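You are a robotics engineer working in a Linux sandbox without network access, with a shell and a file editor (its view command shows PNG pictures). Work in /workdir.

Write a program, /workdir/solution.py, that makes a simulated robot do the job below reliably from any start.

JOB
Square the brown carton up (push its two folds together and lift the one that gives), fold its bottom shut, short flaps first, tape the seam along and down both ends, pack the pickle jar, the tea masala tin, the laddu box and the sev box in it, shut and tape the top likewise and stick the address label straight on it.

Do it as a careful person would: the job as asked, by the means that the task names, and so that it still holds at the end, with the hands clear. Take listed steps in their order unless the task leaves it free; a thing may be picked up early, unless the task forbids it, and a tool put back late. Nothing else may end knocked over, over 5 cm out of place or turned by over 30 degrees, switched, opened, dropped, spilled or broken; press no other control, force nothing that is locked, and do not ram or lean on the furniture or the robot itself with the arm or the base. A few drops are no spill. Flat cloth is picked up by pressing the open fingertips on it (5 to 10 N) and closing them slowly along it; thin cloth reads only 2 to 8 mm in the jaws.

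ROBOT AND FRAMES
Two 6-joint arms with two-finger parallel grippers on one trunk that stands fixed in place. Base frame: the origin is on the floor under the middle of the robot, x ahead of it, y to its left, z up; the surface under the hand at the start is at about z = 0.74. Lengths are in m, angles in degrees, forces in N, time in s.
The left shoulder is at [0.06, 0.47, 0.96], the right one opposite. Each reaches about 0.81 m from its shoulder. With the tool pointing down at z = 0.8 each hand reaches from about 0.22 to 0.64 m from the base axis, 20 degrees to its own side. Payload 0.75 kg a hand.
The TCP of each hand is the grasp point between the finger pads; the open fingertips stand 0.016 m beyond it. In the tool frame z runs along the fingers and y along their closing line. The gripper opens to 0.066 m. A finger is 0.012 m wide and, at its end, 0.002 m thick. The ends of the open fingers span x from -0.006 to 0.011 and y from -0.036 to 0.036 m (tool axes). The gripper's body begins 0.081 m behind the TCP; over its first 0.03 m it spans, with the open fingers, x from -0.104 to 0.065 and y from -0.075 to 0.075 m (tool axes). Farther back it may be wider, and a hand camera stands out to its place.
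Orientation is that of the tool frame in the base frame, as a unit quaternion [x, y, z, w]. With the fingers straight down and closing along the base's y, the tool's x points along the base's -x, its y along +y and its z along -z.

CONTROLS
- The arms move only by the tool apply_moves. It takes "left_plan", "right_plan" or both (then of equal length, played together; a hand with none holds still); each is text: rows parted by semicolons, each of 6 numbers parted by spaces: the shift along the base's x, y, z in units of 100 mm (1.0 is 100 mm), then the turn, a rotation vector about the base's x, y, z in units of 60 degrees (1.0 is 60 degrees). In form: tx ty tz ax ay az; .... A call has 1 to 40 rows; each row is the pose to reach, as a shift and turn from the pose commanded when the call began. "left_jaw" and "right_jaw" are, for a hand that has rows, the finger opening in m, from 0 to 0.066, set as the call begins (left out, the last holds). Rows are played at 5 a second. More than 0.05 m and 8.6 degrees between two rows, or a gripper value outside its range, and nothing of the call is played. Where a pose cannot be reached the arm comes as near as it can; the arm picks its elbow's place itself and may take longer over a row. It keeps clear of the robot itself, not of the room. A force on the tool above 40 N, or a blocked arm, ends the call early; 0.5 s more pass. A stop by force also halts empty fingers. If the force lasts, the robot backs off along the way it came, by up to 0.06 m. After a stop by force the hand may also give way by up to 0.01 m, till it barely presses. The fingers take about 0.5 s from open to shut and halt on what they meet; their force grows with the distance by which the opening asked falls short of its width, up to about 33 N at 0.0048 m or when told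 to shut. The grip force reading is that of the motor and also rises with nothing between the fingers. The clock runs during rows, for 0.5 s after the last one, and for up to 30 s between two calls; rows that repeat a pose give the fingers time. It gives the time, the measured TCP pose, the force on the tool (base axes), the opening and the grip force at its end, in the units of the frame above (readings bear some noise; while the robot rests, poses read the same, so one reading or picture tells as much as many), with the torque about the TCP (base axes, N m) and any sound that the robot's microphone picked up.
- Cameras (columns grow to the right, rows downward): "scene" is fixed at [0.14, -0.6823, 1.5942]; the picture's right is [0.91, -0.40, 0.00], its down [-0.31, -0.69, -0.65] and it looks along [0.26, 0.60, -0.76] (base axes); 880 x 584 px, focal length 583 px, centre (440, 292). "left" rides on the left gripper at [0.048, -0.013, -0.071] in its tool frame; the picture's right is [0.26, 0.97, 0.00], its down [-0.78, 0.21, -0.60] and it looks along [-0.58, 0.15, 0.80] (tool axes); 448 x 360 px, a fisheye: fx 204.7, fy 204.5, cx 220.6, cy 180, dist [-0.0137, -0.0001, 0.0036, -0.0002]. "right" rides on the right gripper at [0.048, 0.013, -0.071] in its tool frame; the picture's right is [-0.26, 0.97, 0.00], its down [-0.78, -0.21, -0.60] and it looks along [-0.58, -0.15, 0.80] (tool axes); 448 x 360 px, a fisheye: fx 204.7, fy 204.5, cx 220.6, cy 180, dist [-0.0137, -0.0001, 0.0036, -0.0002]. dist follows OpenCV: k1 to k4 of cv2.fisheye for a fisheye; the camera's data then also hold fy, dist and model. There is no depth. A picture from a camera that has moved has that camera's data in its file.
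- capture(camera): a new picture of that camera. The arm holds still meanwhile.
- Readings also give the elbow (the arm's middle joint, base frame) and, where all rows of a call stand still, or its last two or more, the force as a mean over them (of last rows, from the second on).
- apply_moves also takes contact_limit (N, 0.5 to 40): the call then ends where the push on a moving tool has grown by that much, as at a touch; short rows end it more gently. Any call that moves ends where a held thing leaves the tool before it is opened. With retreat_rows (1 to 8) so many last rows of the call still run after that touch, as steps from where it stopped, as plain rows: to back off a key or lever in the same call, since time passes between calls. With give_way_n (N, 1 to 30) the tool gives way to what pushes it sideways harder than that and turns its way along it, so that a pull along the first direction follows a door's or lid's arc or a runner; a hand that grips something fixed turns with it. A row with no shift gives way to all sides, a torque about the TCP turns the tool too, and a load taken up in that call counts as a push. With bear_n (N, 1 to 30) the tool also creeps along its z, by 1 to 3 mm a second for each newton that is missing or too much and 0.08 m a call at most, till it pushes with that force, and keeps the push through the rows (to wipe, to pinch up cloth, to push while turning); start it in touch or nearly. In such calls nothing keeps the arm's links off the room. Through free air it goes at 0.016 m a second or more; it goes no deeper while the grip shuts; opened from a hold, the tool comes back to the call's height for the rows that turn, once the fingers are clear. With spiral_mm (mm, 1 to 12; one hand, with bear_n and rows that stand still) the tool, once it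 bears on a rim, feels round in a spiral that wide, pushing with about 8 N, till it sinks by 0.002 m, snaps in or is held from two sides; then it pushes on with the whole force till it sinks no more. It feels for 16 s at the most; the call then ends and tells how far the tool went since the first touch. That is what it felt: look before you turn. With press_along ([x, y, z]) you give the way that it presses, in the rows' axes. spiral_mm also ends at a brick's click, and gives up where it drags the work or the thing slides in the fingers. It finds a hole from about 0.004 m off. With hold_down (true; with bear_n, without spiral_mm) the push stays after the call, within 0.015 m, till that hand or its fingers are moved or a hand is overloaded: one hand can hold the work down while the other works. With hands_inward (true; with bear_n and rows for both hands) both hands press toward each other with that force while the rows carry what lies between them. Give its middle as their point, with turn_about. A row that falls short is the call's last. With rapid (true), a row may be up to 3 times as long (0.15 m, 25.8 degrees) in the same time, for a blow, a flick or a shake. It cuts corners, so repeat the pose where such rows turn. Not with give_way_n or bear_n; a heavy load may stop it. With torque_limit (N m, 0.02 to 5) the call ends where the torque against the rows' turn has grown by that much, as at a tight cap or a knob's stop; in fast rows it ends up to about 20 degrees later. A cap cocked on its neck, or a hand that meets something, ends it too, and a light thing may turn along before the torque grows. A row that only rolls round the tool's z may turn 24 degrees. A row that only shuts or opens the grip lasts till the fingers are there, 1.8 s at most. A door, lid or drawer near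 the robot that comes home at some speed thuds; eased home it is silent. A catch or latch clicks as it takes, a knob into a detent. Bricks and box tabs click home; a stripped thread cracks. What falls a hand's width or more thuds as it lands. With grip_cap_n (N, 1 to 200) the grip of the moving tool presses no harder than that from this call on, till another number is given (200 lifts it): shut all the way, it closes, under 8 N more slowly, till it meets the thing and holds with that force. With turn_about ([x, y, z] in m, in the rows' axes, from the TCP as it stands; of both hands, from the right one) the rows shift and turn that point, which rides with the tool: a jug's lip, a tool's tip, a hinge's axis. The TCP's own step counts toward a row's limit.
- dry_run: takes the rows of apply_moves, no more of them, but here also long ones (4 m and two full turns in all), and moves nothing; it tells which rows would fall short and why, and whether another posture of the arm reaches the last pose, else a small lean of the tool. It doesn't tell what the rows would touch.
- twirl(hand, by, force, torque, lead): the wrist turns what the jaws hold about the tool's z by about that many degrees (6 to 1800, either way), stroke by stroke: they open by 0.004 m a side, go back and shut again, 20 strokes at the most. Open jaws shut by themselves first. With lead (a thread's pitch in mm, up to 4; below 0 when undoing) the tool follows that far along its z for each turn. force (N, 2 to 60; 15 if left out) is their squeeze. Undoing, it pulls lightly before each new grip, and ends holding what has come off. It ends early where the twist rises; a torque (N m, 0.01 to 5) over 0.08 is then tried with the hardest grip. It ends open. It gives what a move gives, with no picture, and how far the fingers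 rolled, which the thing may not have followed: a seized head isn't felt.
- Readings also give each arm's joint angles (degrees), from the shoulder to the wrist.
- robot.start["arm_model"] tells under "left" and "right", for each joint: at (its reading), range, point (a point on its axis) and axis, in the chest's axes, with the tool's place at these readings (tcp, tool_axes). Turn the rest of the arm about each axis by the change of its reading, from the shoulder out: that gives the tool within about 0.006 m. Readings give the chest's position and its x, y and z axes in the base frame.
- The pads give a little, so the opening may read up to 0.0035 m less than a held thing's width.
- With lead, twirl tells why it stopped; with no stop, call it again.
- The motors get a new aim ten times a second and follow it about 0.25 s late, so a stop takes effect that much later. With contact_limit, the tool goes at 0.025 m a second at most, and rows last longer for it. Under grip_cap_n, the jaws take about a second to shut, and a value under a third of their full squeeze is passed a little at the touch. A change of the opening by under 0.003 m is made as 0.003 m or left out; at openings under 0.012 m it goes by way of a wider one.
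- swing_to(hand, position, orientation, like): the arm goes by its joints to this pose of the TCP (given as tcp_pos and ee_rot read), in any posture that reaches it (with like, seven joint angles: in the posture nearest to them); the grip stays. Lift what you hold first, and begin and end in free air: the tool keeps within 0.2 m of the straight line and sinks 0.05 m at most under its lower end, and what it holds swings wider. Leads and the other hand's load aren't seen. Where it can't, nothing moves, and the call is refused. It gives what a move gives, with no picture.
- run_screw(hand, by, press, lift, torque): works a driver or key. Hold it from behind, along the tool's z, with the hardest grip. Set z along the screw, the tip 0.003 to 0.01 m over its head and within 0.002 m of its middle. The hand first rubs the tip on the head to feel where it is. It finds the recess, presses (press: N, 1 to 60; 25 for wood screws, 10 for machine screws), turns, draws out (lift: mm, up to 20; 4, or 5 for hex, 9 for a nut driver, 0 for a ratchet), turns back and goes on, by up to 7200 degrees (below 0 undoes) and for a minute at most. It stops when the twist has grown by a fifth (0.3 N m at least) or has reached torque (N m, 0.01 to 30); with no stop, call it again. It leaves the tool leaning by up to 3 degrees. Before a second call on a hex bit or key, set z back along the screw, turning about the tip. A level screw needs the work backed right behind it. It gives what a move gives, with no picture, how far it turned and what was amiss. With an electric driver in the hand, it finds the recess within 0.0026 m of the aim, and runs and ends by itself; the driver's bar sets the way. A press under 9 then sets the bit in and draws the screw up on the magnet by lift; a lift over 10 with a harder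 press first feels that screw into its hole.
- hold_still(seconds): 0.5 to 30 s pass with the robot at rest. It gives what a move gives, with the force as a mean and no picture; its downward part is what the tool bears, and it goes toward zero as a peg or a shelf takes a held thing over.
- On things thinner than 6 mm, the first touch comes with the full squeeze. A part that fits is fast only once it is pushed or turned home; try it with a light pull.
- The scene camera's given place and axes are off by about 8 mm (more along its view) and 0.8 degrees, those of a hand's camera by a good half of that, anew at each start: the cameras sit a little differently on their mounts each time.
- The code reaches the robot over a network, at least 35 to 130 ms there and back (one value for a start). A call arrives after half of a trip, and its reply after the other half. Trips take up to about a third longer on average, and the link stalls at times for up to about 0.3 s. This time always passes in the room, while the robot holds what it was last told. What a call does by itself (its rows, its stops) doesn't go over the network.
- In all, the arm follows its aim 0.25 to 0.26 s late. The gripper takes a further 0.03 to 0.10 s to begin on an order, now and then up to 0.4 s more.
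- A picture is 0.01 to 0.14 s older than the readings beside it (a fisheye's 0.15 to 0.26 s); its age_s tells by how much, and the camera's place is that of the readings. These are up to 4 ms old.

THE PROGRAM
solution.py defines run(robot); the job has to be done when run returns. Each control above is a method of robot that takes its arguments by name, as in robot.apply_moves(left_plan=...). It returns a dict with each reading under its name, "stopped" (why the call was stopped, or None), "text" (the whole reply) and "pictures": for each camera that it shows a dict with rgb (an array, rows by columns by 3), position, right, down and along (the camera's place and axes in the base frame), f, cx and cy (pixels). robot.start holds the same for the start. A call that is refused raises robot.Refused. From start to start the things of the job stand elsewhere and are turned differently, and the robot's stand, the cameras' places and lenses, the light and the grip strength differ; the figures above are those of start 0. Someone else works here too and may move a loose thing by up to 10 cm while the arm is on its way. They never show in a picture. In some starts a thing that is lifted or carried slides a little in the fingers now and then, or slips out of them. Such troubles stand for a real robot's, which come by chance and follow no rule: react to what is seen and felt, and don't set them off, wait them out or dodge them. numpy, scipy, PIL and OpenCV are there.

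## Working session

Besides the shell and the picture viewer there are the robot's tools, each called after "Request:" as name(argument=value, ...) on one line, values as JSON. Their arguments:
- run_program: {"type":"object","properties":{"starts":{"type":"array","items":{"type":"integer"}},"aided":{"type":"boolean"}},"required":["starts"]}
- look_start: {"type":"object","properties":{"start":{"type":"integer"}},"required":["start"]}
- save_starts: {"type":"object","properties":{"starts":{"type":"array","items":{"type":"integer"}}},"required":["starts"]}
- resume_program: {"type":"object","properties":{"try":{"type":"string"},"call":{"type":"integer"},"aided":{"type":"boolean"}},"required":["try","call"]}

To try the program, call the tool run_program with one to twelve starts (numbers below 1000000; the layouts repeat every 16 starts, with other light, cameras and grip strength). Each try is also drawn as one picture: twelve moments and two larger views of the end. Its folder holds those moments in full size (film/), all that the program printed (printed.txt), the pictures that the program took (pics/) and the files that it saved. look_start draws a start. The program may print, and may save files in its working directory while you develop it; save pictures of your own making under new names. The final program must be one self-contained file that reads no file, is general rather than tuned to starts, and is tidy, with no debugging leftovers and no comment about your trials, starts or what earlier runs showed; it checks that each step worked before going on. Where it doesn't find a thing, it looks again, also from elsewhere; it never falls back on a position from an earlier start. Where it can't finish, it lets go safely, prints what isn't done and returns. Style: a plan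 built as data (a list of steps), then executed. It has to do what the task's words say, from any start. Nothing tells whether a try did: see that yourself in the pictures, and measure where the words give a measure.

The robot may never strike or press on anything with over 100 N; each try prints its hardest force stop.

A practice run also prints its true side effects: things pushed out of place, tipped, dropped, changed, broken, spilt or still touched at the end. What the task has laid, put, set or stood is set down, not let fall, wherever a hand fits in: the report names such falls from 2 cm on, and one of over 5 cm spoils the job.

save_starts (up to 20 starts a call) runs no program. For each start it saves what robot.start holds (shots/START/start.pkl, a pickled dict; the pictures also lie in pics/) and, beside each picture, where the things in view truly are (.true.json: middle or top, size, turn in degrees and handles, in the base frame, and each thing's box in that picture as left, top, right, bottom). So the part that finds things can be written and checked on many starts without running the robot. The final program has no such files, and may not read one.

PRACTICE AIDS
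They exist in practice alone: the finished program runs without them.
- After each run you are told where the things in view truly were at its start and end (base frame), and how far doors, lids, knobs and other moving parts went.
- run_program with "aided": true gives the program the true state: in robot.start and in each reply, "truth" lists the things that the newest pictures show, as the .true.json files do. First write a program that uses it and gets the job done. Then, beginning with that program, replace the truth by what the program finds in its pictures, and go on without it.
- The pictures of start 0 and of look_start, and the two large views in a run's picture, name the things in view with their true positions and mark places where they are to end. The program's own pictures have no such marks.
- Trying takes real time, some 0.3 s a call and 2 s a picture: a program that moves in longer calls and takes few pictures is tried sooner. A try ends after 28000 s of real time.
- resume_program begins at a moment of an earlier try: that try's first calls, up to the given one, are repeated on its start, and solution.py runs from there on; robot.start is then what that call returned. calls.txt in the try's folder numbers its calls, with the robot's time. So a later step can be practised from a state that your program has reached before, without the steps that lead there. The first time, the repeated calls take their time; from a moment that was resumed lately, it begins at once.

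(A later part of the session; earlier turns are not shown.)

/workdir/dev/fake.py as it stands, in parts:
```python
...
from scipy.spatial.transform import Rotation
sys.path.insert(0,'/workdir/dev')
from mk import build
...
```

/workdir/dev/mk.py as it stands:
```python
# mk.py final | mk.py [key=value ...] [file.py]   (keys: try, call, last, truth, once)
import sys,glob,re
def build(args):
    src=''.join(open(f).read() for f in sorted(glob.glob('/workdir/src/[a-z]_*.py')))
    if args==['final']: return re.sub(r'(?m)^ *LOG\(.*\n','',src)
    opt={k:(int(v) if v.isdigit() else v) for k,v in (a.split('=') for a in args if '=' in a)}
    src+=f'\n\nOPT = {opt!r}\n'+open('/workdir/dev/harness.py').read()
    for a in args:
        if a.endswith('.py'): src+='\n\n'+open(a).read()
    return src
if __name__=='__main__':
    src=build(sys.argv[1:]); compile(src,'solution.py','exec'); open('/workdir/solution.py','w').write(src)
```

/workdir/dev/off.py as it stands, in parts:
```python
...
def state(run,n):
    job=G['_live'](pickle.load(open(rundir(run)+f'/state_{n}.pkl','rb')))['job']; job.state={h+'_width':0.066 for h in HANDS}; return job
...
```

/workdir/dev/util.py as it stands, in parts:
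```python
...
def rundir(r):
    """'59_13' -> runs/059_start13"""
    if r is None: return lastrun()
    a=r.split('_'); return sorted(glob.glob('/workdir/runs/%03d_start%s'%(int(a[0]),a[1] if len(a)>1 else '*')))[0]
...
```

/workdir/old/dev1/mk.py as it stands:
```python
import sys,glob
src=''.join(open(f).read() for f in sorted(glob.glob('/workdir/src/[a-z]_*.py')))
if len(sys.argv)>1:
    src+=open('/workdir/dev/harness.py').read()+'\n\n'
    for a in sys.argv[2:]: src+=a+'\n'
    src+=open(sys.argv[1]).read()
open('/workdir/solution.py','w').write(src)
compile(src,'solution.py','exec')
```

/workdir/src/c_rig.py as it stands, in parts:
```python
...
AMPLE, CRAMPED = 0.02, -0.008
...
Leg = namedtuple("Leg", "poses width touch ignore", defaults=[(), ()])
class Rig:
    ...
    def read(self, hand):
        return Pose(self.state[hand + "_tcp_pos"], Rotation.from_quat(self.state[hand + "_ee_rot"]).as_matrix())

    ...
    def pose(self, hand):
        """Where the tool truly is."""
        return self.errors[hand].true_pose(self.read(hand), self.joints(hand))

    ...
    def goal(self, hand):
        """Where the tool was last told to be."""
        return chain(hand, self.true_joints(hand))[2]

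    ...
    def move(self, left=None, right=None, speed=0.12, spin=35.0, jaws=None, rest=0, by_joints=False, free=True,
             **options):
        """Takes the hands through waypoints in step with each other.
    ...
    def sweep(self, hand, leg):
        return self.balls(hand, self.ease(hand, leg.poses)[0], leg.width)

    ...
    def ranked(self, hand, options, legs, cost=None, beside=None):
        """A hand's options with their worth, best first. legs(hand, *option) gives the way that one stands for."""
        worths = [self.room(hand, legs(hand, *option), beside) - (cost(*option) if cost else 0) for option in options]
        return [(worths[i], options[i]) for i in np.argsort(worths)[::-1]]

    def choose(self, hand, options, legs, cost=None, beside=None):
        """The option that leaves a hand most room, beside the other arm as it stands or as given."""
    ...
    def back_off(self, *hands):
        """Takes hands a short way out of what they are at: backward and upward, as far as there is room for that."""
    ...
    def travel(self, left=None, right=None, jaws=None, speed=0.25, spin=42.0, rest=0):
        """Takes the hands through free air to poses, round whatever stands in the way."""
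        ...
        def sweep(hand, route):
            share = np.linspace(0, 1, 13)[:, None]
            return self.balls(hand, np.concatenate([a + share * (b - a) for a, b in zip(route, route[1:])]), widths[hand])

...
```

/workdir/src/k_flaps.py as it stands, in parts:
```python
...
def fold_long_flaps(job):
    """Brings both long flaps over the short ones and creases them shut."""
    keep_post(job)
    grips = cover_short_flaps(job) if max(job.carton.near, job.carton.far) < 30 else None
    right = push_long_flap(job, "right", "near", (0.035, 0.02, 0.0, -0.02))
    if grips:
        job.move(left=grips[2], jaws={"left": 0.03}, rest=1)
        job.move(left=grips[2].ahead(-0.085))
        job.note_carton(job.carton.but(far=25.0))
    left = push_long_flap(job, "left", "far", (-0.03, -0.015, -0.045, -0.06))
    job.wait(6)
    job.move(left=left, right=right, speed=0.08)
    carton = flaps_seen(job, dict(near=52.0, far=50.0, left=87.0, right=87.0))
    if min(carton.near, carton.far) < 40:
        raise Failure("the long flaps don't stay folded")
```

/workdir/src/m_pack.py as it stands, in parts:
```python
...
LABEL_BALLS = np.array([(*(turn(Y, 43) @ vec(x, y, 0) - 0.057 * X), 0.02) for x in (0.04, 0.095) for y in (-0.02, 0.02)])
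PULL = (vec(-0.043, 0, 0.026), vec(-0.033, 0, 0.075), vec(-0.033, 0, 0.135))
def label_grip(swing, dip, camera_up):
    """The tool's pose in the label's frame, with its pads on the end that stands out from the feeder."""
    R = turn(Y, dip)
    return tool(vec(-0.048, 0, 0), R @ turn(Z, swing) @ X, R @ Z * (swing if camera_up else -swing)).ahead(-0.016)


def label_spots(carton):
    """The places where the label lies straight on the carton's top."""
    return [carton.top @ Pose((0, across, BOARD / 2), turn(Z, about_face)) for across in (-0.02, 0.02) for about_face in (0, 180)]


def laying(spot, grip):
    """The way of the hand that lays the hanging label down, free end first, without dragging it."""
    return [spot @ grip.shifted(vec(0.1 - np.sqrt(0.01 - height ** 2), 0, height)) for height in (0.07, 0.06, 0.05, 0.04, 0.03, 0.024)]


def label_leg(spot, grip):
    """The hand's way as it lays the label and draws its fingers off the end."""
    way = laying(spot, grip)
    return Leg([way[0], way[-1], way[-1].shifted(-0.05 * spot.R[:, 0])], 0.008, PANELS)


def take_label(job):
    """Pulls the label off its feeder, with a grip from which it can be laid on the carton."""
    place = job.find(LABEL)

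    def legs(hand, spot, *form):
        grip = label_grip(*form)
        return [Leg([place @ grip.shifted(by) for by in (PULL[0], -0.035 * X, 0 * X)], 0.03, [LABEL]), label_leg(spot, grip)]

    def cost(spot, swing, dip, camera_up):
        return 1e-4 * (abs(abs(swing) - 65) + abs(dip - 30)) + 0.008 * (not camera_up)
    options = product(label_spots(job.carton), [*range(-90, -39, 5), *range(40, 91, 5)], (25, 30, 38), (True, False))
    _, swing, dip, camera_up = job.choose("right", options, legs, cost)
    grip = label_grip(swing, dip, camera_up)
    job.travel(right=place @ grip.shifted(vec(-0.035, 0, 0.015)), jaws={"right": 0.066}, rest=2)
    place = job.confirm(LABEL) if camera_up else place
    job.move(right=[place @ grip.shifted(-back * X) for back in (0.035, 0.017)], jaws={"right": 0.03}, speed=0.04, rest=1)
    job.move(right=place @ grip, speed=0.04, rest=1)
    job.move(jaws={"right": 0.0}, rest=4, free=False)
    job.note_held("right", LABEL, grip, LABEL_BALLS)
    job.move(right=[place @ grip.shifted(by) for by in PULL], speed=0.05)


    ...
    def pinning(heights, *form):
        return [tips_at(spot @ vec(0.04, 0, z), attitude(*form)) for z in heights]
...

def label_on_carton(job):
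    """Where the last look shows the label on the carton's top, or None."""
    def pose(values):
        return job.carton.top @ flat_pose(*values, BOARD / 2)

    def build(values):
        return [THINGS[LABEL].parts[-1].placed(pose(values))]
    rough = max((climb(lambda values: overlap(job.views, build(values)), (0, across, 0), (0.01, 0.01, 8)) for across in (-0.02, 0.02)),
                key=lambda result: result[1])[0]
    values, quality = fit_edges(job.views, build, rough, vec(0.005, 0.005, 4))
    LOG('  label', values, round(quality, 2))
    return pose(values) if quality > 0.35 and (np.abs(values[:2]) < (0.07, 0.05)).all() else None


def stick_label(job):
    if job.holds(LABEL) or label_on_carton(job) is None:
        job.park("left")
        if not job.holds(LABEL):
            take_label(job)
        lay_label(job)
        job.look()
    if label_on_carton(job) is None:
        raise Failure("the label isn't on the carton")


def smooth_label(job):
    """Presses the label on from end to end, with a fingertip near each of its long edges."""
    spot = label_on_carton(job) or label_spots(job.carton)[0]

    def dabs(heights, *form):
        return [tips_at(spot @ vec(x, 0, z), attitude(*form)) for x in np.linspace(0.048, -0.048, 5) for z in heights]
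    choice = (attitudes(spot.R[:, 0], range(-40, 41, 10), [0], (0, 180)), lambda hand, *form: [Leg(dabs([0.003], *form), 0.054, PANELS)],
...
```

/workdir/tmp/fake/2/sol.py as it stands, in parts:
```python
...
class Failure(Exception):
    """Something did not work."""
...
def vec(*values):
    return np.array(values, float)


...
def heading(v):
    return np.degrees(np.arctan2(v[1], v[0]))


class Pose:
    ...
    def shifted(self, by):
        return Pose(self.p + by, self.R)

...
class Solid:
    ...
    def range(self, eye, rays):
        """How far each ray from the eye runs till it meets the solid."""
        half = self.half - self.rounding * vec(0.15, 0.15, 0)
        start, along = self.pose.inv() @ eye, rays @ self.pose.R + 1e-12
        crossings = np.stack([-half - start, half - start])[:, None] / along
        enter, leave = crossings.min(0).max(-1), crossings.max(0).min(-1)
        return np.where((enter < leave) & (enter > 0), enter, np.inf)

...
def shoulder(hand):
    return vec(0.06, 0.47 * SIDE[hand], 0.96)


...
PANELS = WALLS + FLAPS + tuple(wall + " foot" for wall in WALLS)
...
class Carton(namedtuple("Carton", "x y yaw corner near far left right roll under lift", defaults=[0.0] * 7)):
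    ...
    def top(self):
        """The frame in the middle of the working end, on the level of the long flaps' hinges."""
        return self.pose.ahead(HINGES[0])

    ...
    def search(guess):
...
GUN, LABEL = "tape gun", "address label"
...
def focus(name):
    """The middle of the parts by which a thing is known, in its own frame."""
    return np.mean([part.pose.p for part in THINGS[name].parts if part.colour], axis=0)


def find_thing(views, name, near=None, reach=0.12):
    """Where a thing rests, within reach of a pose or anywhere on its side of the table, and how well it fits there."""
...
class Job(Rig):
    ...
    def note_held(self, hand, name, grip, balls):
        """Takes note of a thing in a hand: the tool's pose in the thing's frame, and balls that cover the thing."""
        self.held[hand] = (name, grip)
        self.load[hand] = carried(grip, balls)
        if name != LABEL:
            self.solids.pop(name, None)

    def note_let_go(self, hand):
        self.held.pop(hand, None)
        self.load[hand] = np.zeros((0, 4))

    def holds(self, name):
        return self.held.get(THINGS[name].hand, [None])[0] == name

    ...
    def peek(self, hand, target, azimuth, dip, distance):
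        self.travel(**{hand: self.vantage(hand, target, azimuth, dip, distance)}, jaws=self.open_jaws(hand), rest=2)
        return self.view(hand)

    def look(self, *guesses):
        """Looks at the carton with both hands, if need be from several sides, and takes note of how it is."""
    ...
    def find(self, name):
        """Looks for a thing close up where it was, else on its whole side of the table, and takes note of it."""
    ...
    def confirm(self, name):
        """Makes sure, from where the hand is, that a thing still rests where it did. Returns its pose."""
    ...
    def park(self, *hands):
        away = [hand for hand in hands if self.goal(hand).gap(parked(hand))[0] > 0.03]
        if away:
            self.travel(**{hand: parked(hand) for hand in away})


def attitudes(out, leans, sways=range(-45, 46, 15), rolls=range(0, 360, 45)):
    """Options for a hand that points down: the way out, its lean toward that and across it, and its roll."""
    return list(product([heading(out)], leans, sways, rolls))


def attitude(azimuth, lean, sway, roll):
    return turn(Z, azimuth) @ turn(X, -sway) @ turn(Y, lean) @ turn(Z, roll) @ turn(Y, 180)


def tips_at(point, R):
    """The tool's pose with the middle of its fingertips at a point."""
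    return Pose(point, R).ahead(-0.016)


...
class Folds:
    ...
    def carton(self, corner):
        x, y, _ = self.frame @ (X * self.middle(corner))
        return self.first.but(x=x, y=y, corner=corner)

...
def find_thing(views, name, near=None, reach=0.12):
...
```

```bash
cd /workdir; sed -n '/    def ranked/,$p' src/c_rig.py
```

```text
    def ranked(self, hand, options, legs, cost=None, beside=None):
        """A hand's options with their worth, best first. legs(hand, *option) gives the way that one stands for."""
        worths = [self.room(hand, legs(hand, *option), beside) - (cost(*option) if cost else 0) for option in options]
        return [(worths[i], options[i]) for i in np.argsort(worths)[::-1]]

    def choose(self, hand, options, legs, cost=None, beside=None):
        """The option that leaves a hand most room, beside the other arm as it stands or as given."""
        beside = self.balls(other(hand)) if beside is None else beside
        worth, option = self.ranked(hand, list(options), legs, cost, beside)[0]
        LOG('  choose', caller(), hand, round(worth, 4), option, explain(self, hand, legs(hand, *option), beside))
        if worth + (cost(*option) if cost else 0) < CRAMPED:
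            raise Failure(f"the {hand} hand has no room")
        return option

    def best_pair(self, options, legs, cost=None):
        """The most room that both hands can have, also between them on their last legs, and the options that give it."""
        options = options if isinstance(options, dict) else dict.fromkeys(HANDS, list(options))
        best = [[(worth, option, self.sweep(hand, legs(hand, *option)[-1]))
                 for worth, option in self.ranked(hand, list(options[hand]), legs, cost)[:30]] for hand in HANDS]

        def least(a, b):
            return min(a[0], b[0], apart(a[2], b[2]).min() - 0.012)
        pair = max(product(*best), key=lambda pair: least(*pair) + 0.1 * (pair[0][0] + pair[1][0]))
        LOG('  choose', caller(), round(least(*pair), 4), [(round(p[0], 4), p[1], explain(self, h, legs(h, *p[1]))) for h, p in zip(HANDS, pair)])
        return least(*pair), {hand: choice[1] for hand, choice in zip(HANDS, pair)}

    def choose_pair(self, options, legs, cost=None):
        room, pair = self.best_pair(options, legs, cost)
        if room < CRAMPED:
            raise Failure("the hands have no room")
        return pair

    def back_off(self, *hands):
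        """Takes hands a short way out of what they are at: backward and upward, as far as there is room for that."""
        def legs(hand, *direction):
            return [Leg([self.goal(hand).shifted(distance * unit(direction)) for distance in (0.02, 0.045)], self.width(hand))]
        ways = {}
        for hand in hands:
            usual = unit(Z - self.goal(hand).R[:, 2])
            directions = [tuple(usual)] + [way for way in product((-1, 0, 1), (-1, 0, 1), (0, 0.5, 1.5)) if any(way)]
            best = self.ranked(hand, directions, legs, lambda *way: -0.01 * unit(way) @ usual, self.balls(other(hand)))[0][1]
            ways[hand] = legs(hand, *best)[0].poses[-1]
        self.move(**ways, speed=0.1)

    def travel(self, left=None, right=None, jaws=None, speed=0.25, spin=42.0, rest=0):
        """Takes the hands through free air to poses, round whatever stands in the way."""
        targets = {hand: pose for hand, pose in zip(HANDS, (left, right)) if pose is not None}
        widths = {hand: (jaws or {}).get(hand, self.width(hand)) for hand in HANDS}
        ends = {hand: (self.true_joints(hand), joints_for(hand, targets[hand])[0] if hand in targets
                       else self.true_joints(hand)) for hand in HANDS}
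        for margin in (0.022, 0.01):
            for routes in self._routes(ends, widths, margin):
                LOG('  narrow route') if margin < 0.02 else None
                ways = {hand: [chain(hand, q)[2] for q in routes[hand][1:]] for hand in targets}
                return self.move(**ways, jaws=jaws, speed=speed * min(1, 60 * margin), spin=spin, rest=rest, by_joints=True)
        raise Failure("there is no free way for the " + " and ".join(targets) + " arm")

    def _routes(self, ends, widths, margin):
        """Series of joint angles from start to end for both arms that keep clear of everything."""
        dice = np.random.default_rng(0)

        def sweep(hand, route):
            share = np.linspace(0, 1, 13)[:, None]
            return self.balls(hand, np.concatenate([a + share * (b - a) for a, b in zip(route, route[1:])]), widths[hand])

        def clear(gaps, *sweeps):
            strides = sum(np.linalg.norm(np.diff(balls[:, -BEHIND_FINGERS - 1], axis=0), axis=1) for balls in sweeps)
            gain = 5.5 * margin * np.r_[0, np.cumsum(strides)]
            first, last = (min(0.7 * gap, gap - 0.003) for gap in gaps[[0, -1]])
            return (gaps >= np.minimum(np.minimum(first + gain, last + gain[-1] - gain), margin)).all()

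        def detours(hand):
            def stretch(q):
                return np.linalg.norm((chain(hand, q)[0][3] - shoulder(hand))[:2])
            start, end = ends[hand]
            farthest = max(0.47, stretch(start), stretch(end)) if len(self.load[hand]) else np.inf
            yield [start, start + (end - start) / 3, end + (start - end) / 3, end]
            if np.abs(end - start).max() > 1.0:
                for size in np.linspace(0.03, 0.25, 150):
                    vias = []
                    for q, far in ((start, end), (end, start)):
                        pose = chain(hand, q + dice.uniform(0, 0.3) * (far - q) * dice.integers(2))[2]
                        pose = pose.shifted(size * (dice.normal(size=3) * 0.4 + Z * dice.random())).ahead(-size * dice.random())
                        angles, slack = self.ease(hand, [pose])
                        vias += [angles[0]] if slack > 0.016 and stretch(angles[0]) < farthest else []
                    if len(vias) == 2:
                        yield [start, *vias, end]

        found = {hand: [] for hand in HANDS}
        sources = {hand: detours(hand) for hand in HANDS}
        for _ in range(150):
            for hand in HANDS:
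                route = next(sources[hand], None)
                balls = None if route is None else sweep(hand, route)
                if route is not None and clear(self.gaps(balls), balls):
                    found[hand].append((route, balls))
                    for partner, others in found[other(hand)][:6]:
                        if clear(apart(balls, others) - 0.015, balls, others):
                            yield {hand: route, other(hand): partner}

    def _paced(self, ways, stride, swing, by_joints):
        """True joint angles at even paces along the ways."""
        dense = {hand: [way[0]] for hand, way in ways.items()}
        for hand, way in ways.items():
            q = self.true_joints(hand)
            for b in way[1:]:
                start, q = q, joints_for(hand, b)[0]
                parts = np.linspace(0, 1, 25)[1:] if by_joints else [1.0]
                dense[hand] += [chain(hand, start + t * (q - start))[2] if t < 1 else b for t in parts]
        costs = np.max([[max(a.gap(b)[0] / stride, a.gap(b)[1] / swing, 1e-6) for a, b in zip(way, way[1:])]
                        for way in dense.values()], axis=0)
        clock = np.r_[0, np.cumsum(costs)]
        ticks = np.linspace(0, clock[-1], int(np.ceil(clock[-1])) + 1)[1:]
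        paces = {hand: [self.true_joints(hand)] for hand in ways}
        for place in np.interp(ticks, clock, np.arange(len(clock))):
            for hand, way in dense.items():
                i = min(int(place), len(way) - 2)
                pose = way[i].nudged((place - i) * way[i].to(way[i + 1]))
                q, spare = joints_for(hand, pose)
                if spare < 0.001 or self.leeway(hand, q) < 0 or np.abs(q - paces[hand][-1]).max() > 45:
                    LOG('   path', hand, q.round(0), round(spare, 4))
                    raise Failure(f"the {hand} arm can't follow its path")
                paces[hand].append(q)
        return paces

    def _orders(self, paces):
        """Rows of (pose to order, angles wished, lead), with each joint led by what its friction takes."""
        rows = [{hand: (self.aim[hand], self.wish[hand], self.lead[hand]) for hand in paces}]
        for k in range(1, len(next(iter(paces.values())))):
            row = {}
            for hand, angles in paces.items():
                wish = angles[k] - self.errors[hand].values[:6]
                lead = np.clip(rows[-1][hand][2] + 4 * (angles[k] - angles[k - 1]), *friction_band(wish))
                row[hand] = (chain(hand, wish + lead)[2], wish, lead)
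            last = rows[-1]
            parts = int(np.max([np.array(last[hand][0].gap(row[hand][0])) / (0.048, 8.3) for hand in row])) + 1
            rows += [{hand: (last[hand][0].nudged(t * last[hand][0].to(row[hand][0])), *row[hand][1:]) for hand in row}
                     for t in np.arange(1, parts + 1) / parts]
        return rows[1:]

    def _play(self, rows, options):
        """Plays rows, and goes on after those that fall only a little short."""
        scale, shortfall = np.repeat([10.0, 3 / np.pi], 3), 0.0
        while rows:
            plans = {hand + "_plan": ";".join(" ".join(f"{v:.5f}" for v in self.aim[hand].to(row[hand][0]) * scale)
                                              for row in rows) for hand in rows[0]}
            self.state = self.robot.apply_moves(**plans, **options)
            short = re.search(r"out of reach.*?row (\d+).*?short by ([\d.]+) m", self.state["text"])
            LOG('   short', self.robot.n, len(rows), short[0][46:]) if short else None
            played, shortfall = (int(short[1]), shortfall + float(short[2])) if short else (len(rows), shortfall)
            stopped = self.state["stopped"] or ("out of reach" if shortfall > 0.025 else None)
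            for hand, last in rows[played - 1].items():
                self.aim[hand], self.wish[hand], self.lead[hand] = last
                if stopped:
                    self.lead[hand] = np.zeros(6)
                    self.sync(hand)
            if stopped:
                raise (Slipped if "left the tool" in stopped else Failure)("a move was " + stopped.split(";")[0])
            rows = rows[played:]

    def view(self, camera):
        view = View(self.robot.capture(camera=camera)["pictures"][camera])
        if camera in HANDS:
            view.read, view.joints = view.pose, self.joints(camera)
            view.pose = self.errors[camera].true_camera(view.read, view.joints)
        for hand in HANDS:
            q = self.joints(hand) + self.errors[hand].values[:6]
            view.hide(arm_balls(hand, q, hand_balls(hand, self.width(hand))) + (0, 0, 0, 0.004))
        return view
```

```bash
cd /workdir/dev; cat > /tmp/e.py <<'E'
import sys; sys.path.insert(0,'/workdir/dev'); from ed import sub
s=open('/workdir/src/m_pack.py').read()
a=s.index('def take_label(job):'); b=s.index('def label_on_carton(job):')
s=s[:a]+'''def pinning(spot, height, *form):
    """The pose of the left hand with its fingertips over the label's free end."""
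    return tips_at(spot @ vec(0.04, 0, height), attitude(*form))


def pin_choice(job, spot):
    """The left hand's options for pinning the label at a spot, and the ways that they stand for."""
    forms = attitudes(job.carton.top.R[:, 1], (10, 25, 40), (-40, -20, 0, 20, 40), range(0, 360, 30))
    return forms, lambda hand, *form: [Leg([pinning(spot, height, *form) for height in (0.04, 0.004)], 0.0, PANELS)]


def rated_spots(job):
    """The places for the label, each with the room that the left hand lacks there."""
    return [(spot, AMPLE - job.ranked("left", *pin_choice(job, spot))[0][0]) for spot in label_spots(job.carton)]


def take_label(job):
    """Pulls the label off its feeder, with a grip from which it can be laid on the carton."""
    job.note_let_go("right")
    place = job.find(LABEL)

    def legs(hand, spot, lack, *form):
        grip = label_grip(*form)
        return [Leg([place @ grip.shifted(by) for by in (PULL[0], -0.035 * X, 0 * X)], 0.03, [LABEL]), label_leg(spot, grip)]

    def cost(spot, lack, swing, dip, camera_up):
        return 0.7 * lack + 1e-4 * (abs(abs(swing) - 65) + abs(dip - 30)) + 0.008 * (not camera_up)
    forms = list(product([*range(-90, -39, 5), *range(40, 91, 5)], (25, 30, 38), (True, False)))
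    *_, swing, dip, camera_up = job.choose("right", [spot + form for spot in rated_spots(job) for form in forms], legs, cost)
    grip = label_grip(swing, dip, camera_up)
    job.travel(right=place @ grip.shifted(vec(-0.035, 0, 0.015)), jaws={"right": 0.066}, rest=2)
    place = job.confirm(LABEL) if camera_up else place
    job.move(right=[place @ grip.shifted(-back * X) for back in (0.035, 0.017)], jaws={"right": 0.03}, speed=0.04, rest=1)
    job.move(right=place @ grip, speed=0.04, rest=1)
    job.move(jaws={"right": 0.0}, rest=4, free=False)
    job.note_held("right", LABEL, grip, LABEL_BALLS)
    job.move(right=[place @ grip.shifted(by) for by in PULL], speed=0.05)


def pin_label(job, spot, form):
    """Presses the left fingertips on the label, further and further till the carton holds them well back."""
    job.travel(left=pinning(spot, 0.04, *form), jaws={"left": 0.0}, rest=1)
    job.move(left=pinning(spot, 0.008, *form), speed=0.05, rest=1)
    for height in (-0.005, -0.009, -0.013, -0.017):
        job.move(left=pinning(spot, height, *form), speed=0.03, rest=2, free=False)
        if job.pose("left").p[2] - job.goal("left").p[2] > 0.008:
            break


def lay_label(job):
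    """Lays the label on the carton; the left hand pins it there while the right one lets go.

    The right jaws shut again afterwards, so that they hold the label anew if it has stayed on a finger."""
    grip = job.held["right"][1]
    job.note_held("right", LABEL, grip, LABEL_BALLS)
    job.travel(right=job.goal("right"))
    spot, _ = job.choose("right", rated_spots(job), lambda hand, spot, lack: [label_leg(spot, grip)], lambda spot, lack: 0.7 * lack)
    way = laying(spot, grip)
    form = job.choose("left", *pin_choice(job, spot), beside=job.sweep("right", Leg(way[-1:], 0.008)))
    job.travel(right=way[0].shifted(0.03 * Z), rest=2)
    job.note_held("right", LABEL, grip, LABEL_BALLS[:0])
    job.move(right=way, speed=0.04, rest=1)
    pin_label(job, spot, form)
    loose = way[-1].shifted(0.003 * Z)
    job.move(right=loose, jaws={"right": 0.008}, rest=4, free=False)
    job.move(right=loose.shifted(-0.05 * spot.R[:, 0]), speed=0.03, free=False)
    job.back_off("right")
    job.move(left=[pinning(spot, height, *form) for height in (0.008, 0.04)], jaws={"right": 0.0})


def label_on_feeder(job):
    target = job.places[LABEL] @ focus(LABEL)
    view = job.peek("right", target, heading(target - shoulder("right")), 75, 0.28)
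    return find_thing([view], LABEL, job.places[LABEL])[1] > 0.5


'''+s[b:]
open('/workdir/src/m_pack.py','w').write(s)
sub('m_pack.py','''    if job.holds(LABEL) or label_on_carton(job) is None:
        job.park("left")
        if not job.holds(LABEL):
            take_label(job)
        lay_label(job)
        job.look()
    if label_on_carton(job) is None:
        raise Failure("the label isn't on the carton")
''','''    if label_on_carton(job) is None:
        job.park("left")
        if not job.holds(LABEL) or label_on_feeder(job):
            take_label(job)
        lay_label(job)
        job.look()
    if label_on_carton(job) is None:
        raise Failure("the label isn't on the carton")
    job.note_let_go("right")
''')
sub('k_flaps.py','if min(carton.near, carton.far) < 40:','if min(carton.near, carton.far) < 35:')
E
python3 /tmp/e.py; sed -n '55,84p' ../src/c_rig.py; sed -n '85,126p' ../src/c_rig.py
```

```text
    def sync(self, hand):
        """Takes the arm's present place as the one it was told, so that the next move makes up for the rest."""
        self.wish[hand] = joints_for(hand, self.read(hand))[0]
        self.aim[hand] = chain(hand, self.wish[hand] + self.lead[hand])[2]

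    def move(self, left=None, right=None, speed=0.12, spin=35.0, jaws=None, rest=0, by_joints=False, free=True,
             **options):
        """Takes the hands through waypoints in step with each other.

        free names the hands that end in free air (True: all that move)."""
        ways = {hand: [way] if isinstance(way, Pose) else list(way)
                for hand, way in zip(HANDS, (left, right)) if way is not None}
        free = list(ways) if free is True else free or ()
        for hand in jaws or ():
            ways.setdefault(hand, [self.goal(hand)])
        count = max(len(way) for way in ways.values())
        ways = {hand: [self.goal(hand)] + way + [way[-1]] * (count - len(way)) for hand, way in ways.items()}
        rows = self._orders(self._paced(ways, min(speed / 5, 0.04), min(spin / 5, 7.0), by_joints))
        rows += [rows[-1]] * rest
        options.update({hand + "_jaw": float(np.clip(width, 0, 0.066)) for hand, width in (jaws or {}).items()})
        size = int(np.ceil(len(rows) / np.ceil(len(rows) / 40)))
        for first in range(0, len(rows), size):
            self._play(rows[first:first + size], options)
        LOG('   mv', self.robot.n, *[(h[0], (self.goal(h).to(self.pose(h)) * np.repeat([1000, 57.3], 3)).round(0).astype(int).tolist(), self.force(h).round(0).astype(int).tolist()) for h in ways])
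        for hand in free:
            self.sync(hand)

    def wait(self, seconds):
        self.state = self.robot.hold_still(seconds=seconds)

    def balls(self, hand, angles=None, width=None):
        """The balls that cover an arm and its load at each of a series of true joint angles."""
        angles = [self.true_joints(hand)] if angles is None else angles
        on_tool = np.r_[self.load[hand], hand_balls(hand, self.width(hand) if width is None else width)]
        return np.array([arm_balls(hand, q, on_tool) for q in angles])

    def gaps(self, balls, touch=(), ignore=()):
        """For each set of balls, its least gap to the things in the room. Fingers and load may touch some of them."""
        least = np.full(len(balls), 1.0)
        for name, solids in self.solids.items():
            part = balls[:, -BEHIND_FINGERS:] if name in touch else balls
            for solid in solids if name not in ignore else ():
                least = np.minimum(least, (solid.distance(part[..., :3]) - part[..., 3]).min(1))
        return least

    def leeway(self, hand, angles):
        """How many degrees true joint angles, and their readings, keep from the joints' limits."""
        both = np.array([angles, angles - self.errors[hand].values[:6]])
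        return min((both - JOINT_RANGE[:, 0]).min(), (JOINT_RANGE[:, 1] - both).min())

    def ease(self, hand, poses):
        """The joint angles along poses, and how far they keep from all limits, reckoned as a length."""
        angles, spare = (np.array(part) for part in zip(*(joints_for(hand, pose) for pose in poses)))
        limits = min(self.leeway(hand, angles) - 2, angles[:, 4].min() - 15, 60 - np.abs(np.diff(angles, axis=0)).max(initial=0))
        return angles, min(0.6 * (spare.min() - 0.004), 0.002 * limits)

    def sweep(self, hand, leg):
        return self.balls(hand, self.ease(hand, leg.poses)[0], leg.width)

    def room(self, hand, legs, beside=None):
        """The least gap that an arm keeps along legs: to things, to its own limits and to the balls beside it."""
        least = AMPLE
        for leg in legs:
            angles, slack = self.ease(hand, leg.poses)
            if slack < 0:
                return slack - 0.1
            balls = self.balls(hand, angles, leg.width)
            least = min(least, slack, self.gaps(balls, leg.touch, leg.ignore).min())
            if beside is not None:
                least = min(least, apart(balls[:, None], beside).min() - 0.012)
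        return least - 0.002 * np.abs(angles[:, [3, 5]]).max() / 90
```

```bash
cd /workdir/dev; cat > /tmp/e.py <<'E'
import sys; sys.path.insert(0,'/workdir/dev'); from ed import sub
sub('m_pack.py','''    job.travel(right=job.goal("right"))
''','')
E
python3 /tmp/e.py; cat > /tmp/t.py <<'E'
from off import *
import off, time
print([n for n in dir(off) if not n.startswith('_')][:10])
E
cat off.py | head -20; cat allfake.sh; tail -60 harness.py
```

```text
from util import *
import mk
G={'__name__':'x'}; exec(mk.build([]),G); G['LOG']=lambda *a:None; globals().update({k:v for k,v in G.items() if not k.startswith('__')})
def state(run,n):
    job=G['_live'](pickle.load(open(rundir(run)+f'/state_{n}.pkl','rb')))['job']; job.state={h+'_width':0.066 for h in HANDS}; return job
def fakejob(n):
    job=G['_live'](pickle.load(open(f'/workdir/tmp/fake/{n}/job.pkl','rb')))['job']; job.state={h+'_width':0.066 for h in HANDS}; return job
def logged(run):
    f=open(rundir(run)+'/log.pkl','rb'); out={}
    while True:
        try: e=pickle.load(f)
        except EOFError: return out
        out[e['n']]=e
def contacts(job,hand,k=4):
    q=job.joints(hand)+job.errors[hand].values[:6]; b=job.balls(hand,[q])[0]; out=[]
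    for name,solids in job.solids.items():
        for s in solids:
            d=s.distance(b[:,:3])-b[:,3]; out.append((round(d.min()*1000),name,int(d.argmin())))
    return sorted(out)[:k]
cd /workdir/dev
echo ${1:-0 1 2 3 4 5 6 7 8 9 10 11 12 13 14 15} | tr ' ' '\n' | OMP_NUM_THREADS=1 xargs -P2 -I{} python3 fake.py {}
for n in ${1:-0 1 2 3 4 5 6 7 8 9 10 11 12 13 14 15}; do echo "--- $n"; grep -B1 -A1 '!!' ../tmp/fake/$n/log.txt | grep -v " mv"| cut -c1-200; grep END ../tmp/fake/$n/log.txt; done
    return (t, 1.0) if t and OPT.get('truth') else (P, q)


if FAKE:
    bare_spots = lambda job: []
    find_table_top = lambda views: np.array([(JOB.edge.p[0], 0), (JOB.edge.p[0], -0.62), (0.9, -0.62), (0.9, 0)], np.float32)[:, None]
    label_on_carton = lambda job: label_spots(job.carton)[0] if job.robot.tag[:5] == 'press' or 'LAID' in FAKE else FAKE.update(LAID=1)
_move = Rig.move


def _spied(self, *a, **k):
    try: _move(self, *a, **k)
    finally:
        if OPT.get('spy') and not FAKE and self.robot.n >= OPT.get('spy') and self.carton is not None:
            v = self.view('scene'); t, tilt = true_carton(v.truth, self.carton); text = fmt(t) + f' tilt {tilt:.0f}' if t else ''
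            if t and self.held.get('right', [0])[0] == GUN:
                E = self.pose('right') @ self.held['right'][1].inv(); g = true_gun(v.truth, E)
                for name, P in (('told', self.goal('right') @ self.held['right'][1].inv()), ('true', g)):
                    if P is not None:
                        P = (t.top if name == 'true' else self.carton.top).inv() @ P
                        text += f' {name} {(P.p * 1000).round(0)} lean {np.degrees(np.arctan2(P.R[0, 0], -P.R[2, 0])):.0f}'
            LOG(f'     spy [{v.n}]', text)


Rig.move = _spied


def run(robot):
    robot = Spy(robot); first = 0; t0 = time.time()
    if 'call' in OPT:
        S = _live(pickle.load(open(f'/workdir/runs/{OPT["try"]}/state_{OPT["call"]}.pkl', 'rb')))
        job, first = S['job'], OPT.get('first', S['index']); job.robot, job.state = robot, robot.start
        for k, v in Job(robot if FAKE else type('R', (), dict(start={**robot.start, 'pictures': S.get('pictures') or pickle.load(open('/workdir/shots/0/start.pkl', 'rb'))['pictures']}))).__dict__.items(): job.__dict__.setdefault(k, v)
        job.post = job.post or job.carton
    else:
        job = Job(robot)
    for index in range(first, OPT.get('last', len(PLAN) - 1) + 1):
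        words, step, *arguments = PLAN[index]; robot.tag = words
        LOG(f'== {index} {words} [{robot.n}] sim {robot.last["time_s"]:.0f} real {time.time() - t0:.0f}')
        if FAKE and FAKE['before'](job, index): continue
        if not FAKE: pickle.dump(_plain(dict(job=job, index=index)), open(f'state_{robot.n}.pkl', 'wb'))

        def logged(job, *arguments):
            try: step(job, *arguments)
            except Exception as e:
                LOG(f'!! [{robot.n}] attempt {job.attempt}', repr(e), [(f.name, f.lineno) for f in traceback.extract_tb(e.__traceback__)[1:]])
                if OPT.get('once') or FAKE: raise SystemExit from e
                raise
        try: trouble = carry_out(job, logged, *arguments)
        except SystemExit as e:
            trouble = e
            if not isinstance(e.__cause__, (Failure, robot.Refused)): LOG(traceback.format_exc())
            if not FAKE: job.view('scene')
        if trouble is not None:
            LOG('STOPPED at', index, words)
            if not FAKE and not OPT.get('once'): give_up(job, trouble, index)
            return
    if not FAKE: pickle.dump(_plain(dict(job=job, index=index + 1)), open(f'state_{robot.n}.pkl', 'wb'))
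    LOG(f'== END [{robot.n}] sim {robot.last["time_s"]:.0f} real {time.time() - t0:.0f}')
    if 'after' in globals(): after(job)
```

```bash
cd /workdir/dev; cat > /tmp/t.py <<'E'
from off import *
import time,glob,re
for s in (1,3,5,6,7,8,11,12,13,14,15):
    t=open(rundir(f'83_{s}')+'/log.txt').read(); n=int(re.search(r'== 26 .*?\[(\d+)\]',t)[1])
    job=state(f'83_{s}',n); place=job.places[LABEL]; t0=time.time()
    def legs(hand, spot, lack, *form):
        grip = label_grip(*form)
        return [Leg([place @ grip.shifted(by) for by in (PULL[0], -0.035 * X, 0 * X)], 0.03, [LABEL]), label_leg(spot, grip)]
    def cost(spot, lack, swing, dip, camera_up):
        return 0.7 * lack + 1e-4 * (abs(abs(swing) - 65) + abs(dip - 30)) + 0.008 * (not camera_up)
    forms = list(product([*range(-90, -39, 5), *range(40, 91, 5)], (25, 30, 38), (True, False)))
    spots=rated_spots(job)
    out=[]
    for spot in spots:
        w,o=job.ranked("right",[spot+f for f in forms],legs,cost)[0]
        way=laying(spot[0],label_grip(*o[2:]))
        l=job.ranked("left",*pin_choice(job,spot[0]),beside=job.sweep("right", Leg(way[-1:], 0.008)))[0][0]
        out.append(f'w{w*1000:.0f} r{(w+cost(*o))*1000:.0f} lack{spot[1]*1000:.0f} l{l*1000:.0f} {o[2]},{o[3]},{int(o[4])}')
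    print(s,' | '.join(out),round(time.time()-t0,1))
E
PYTHONPATH=/workdir/dev:$PYTHONPATH python3 /tmp/t.py
```

```text
1 w8 r11 lack0 l17 40,38,1 | w1 r11 lack0 l20 -80,38,0 | w11 r14 lack0 l18 45,38,1 | w-4 r-2 lack0 l20 -55,38,1 1.6
3 w4 r10 lack3 l17 40,38,1 | w12 r15 lack0 l20 -45,38,1 | w6 r10 lack0 l18 40,38,1 | w12 r15 lack0 l20 -45,38,1 1.5
5 w1 r6 lack4 l16 45,38,1 | w2 r12 lack0 l20 -80,38,0 | w3 r6 lack1 l18 45,38,1 | w-4 r-3 lack0 l20 -60,38,1 1.4
6 w3 r17 lack20 l0 65,30,1 | w15 r17 lack0 l20 -45,30,1 | w5 r17 lack14 l5 40,30,1 | w14 r17 lack2 l18 -40,30,1 1.4
7 w6 r10 lack0 l18 40,38,1 | w14 r18 lack0 l20 -45,38,1 | w7 r10 lack0 l18 40,38,1 | w15 r17 lack0 l20 -45,38,1 1.5
8 w7 r9 lack1 l19 55,38,1 | w9 r18 lack0 l20 -65,38,0 | w3 r6 lack0 l20 50,38,1 | w4 r7 lack0 l20 -50,38,1 1.5
11 w6 r10 lack0 l18 40,38,1 | w15 r18 lack0 l20 -45,38,1 | w6 r10 lack0 l18 40,38,1 | w15 r18 lack0 l20 -45,38,1 1.5
12 w11 r13 lack0 l20 75,38,1 | w3 r13 lack0 l20 -70,38,0 | w-2 r0 lack0 l20 50,38,1 | w-12 r-11 lack0 l20 -65,30,1 1.7
13 w6 r10 lack0 l18 40,38,1 | w14 r17 lack0 l20 -40,38,1 | w6 r10 lack0 l18 40,38,1 | w14 r17 lack0 l20 -40,38,1 1.5
14 w8 r12 lack4 l14 70,38,1 | w6 r16 lack0 l20 -75,38,0 | w-8 r-5 lack1 l19 90,30,1 | w-15 r-5 lack0 l20 -70,38,0 1.5
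15 w-1 r5 lack4 l16 45,38,1 | w8 r17 lack0 l20 -70,38,0 | w2 r5 lack0 l18 45,38,1 | w2 r3 lack0 l20 -55,38,1 1.4
```

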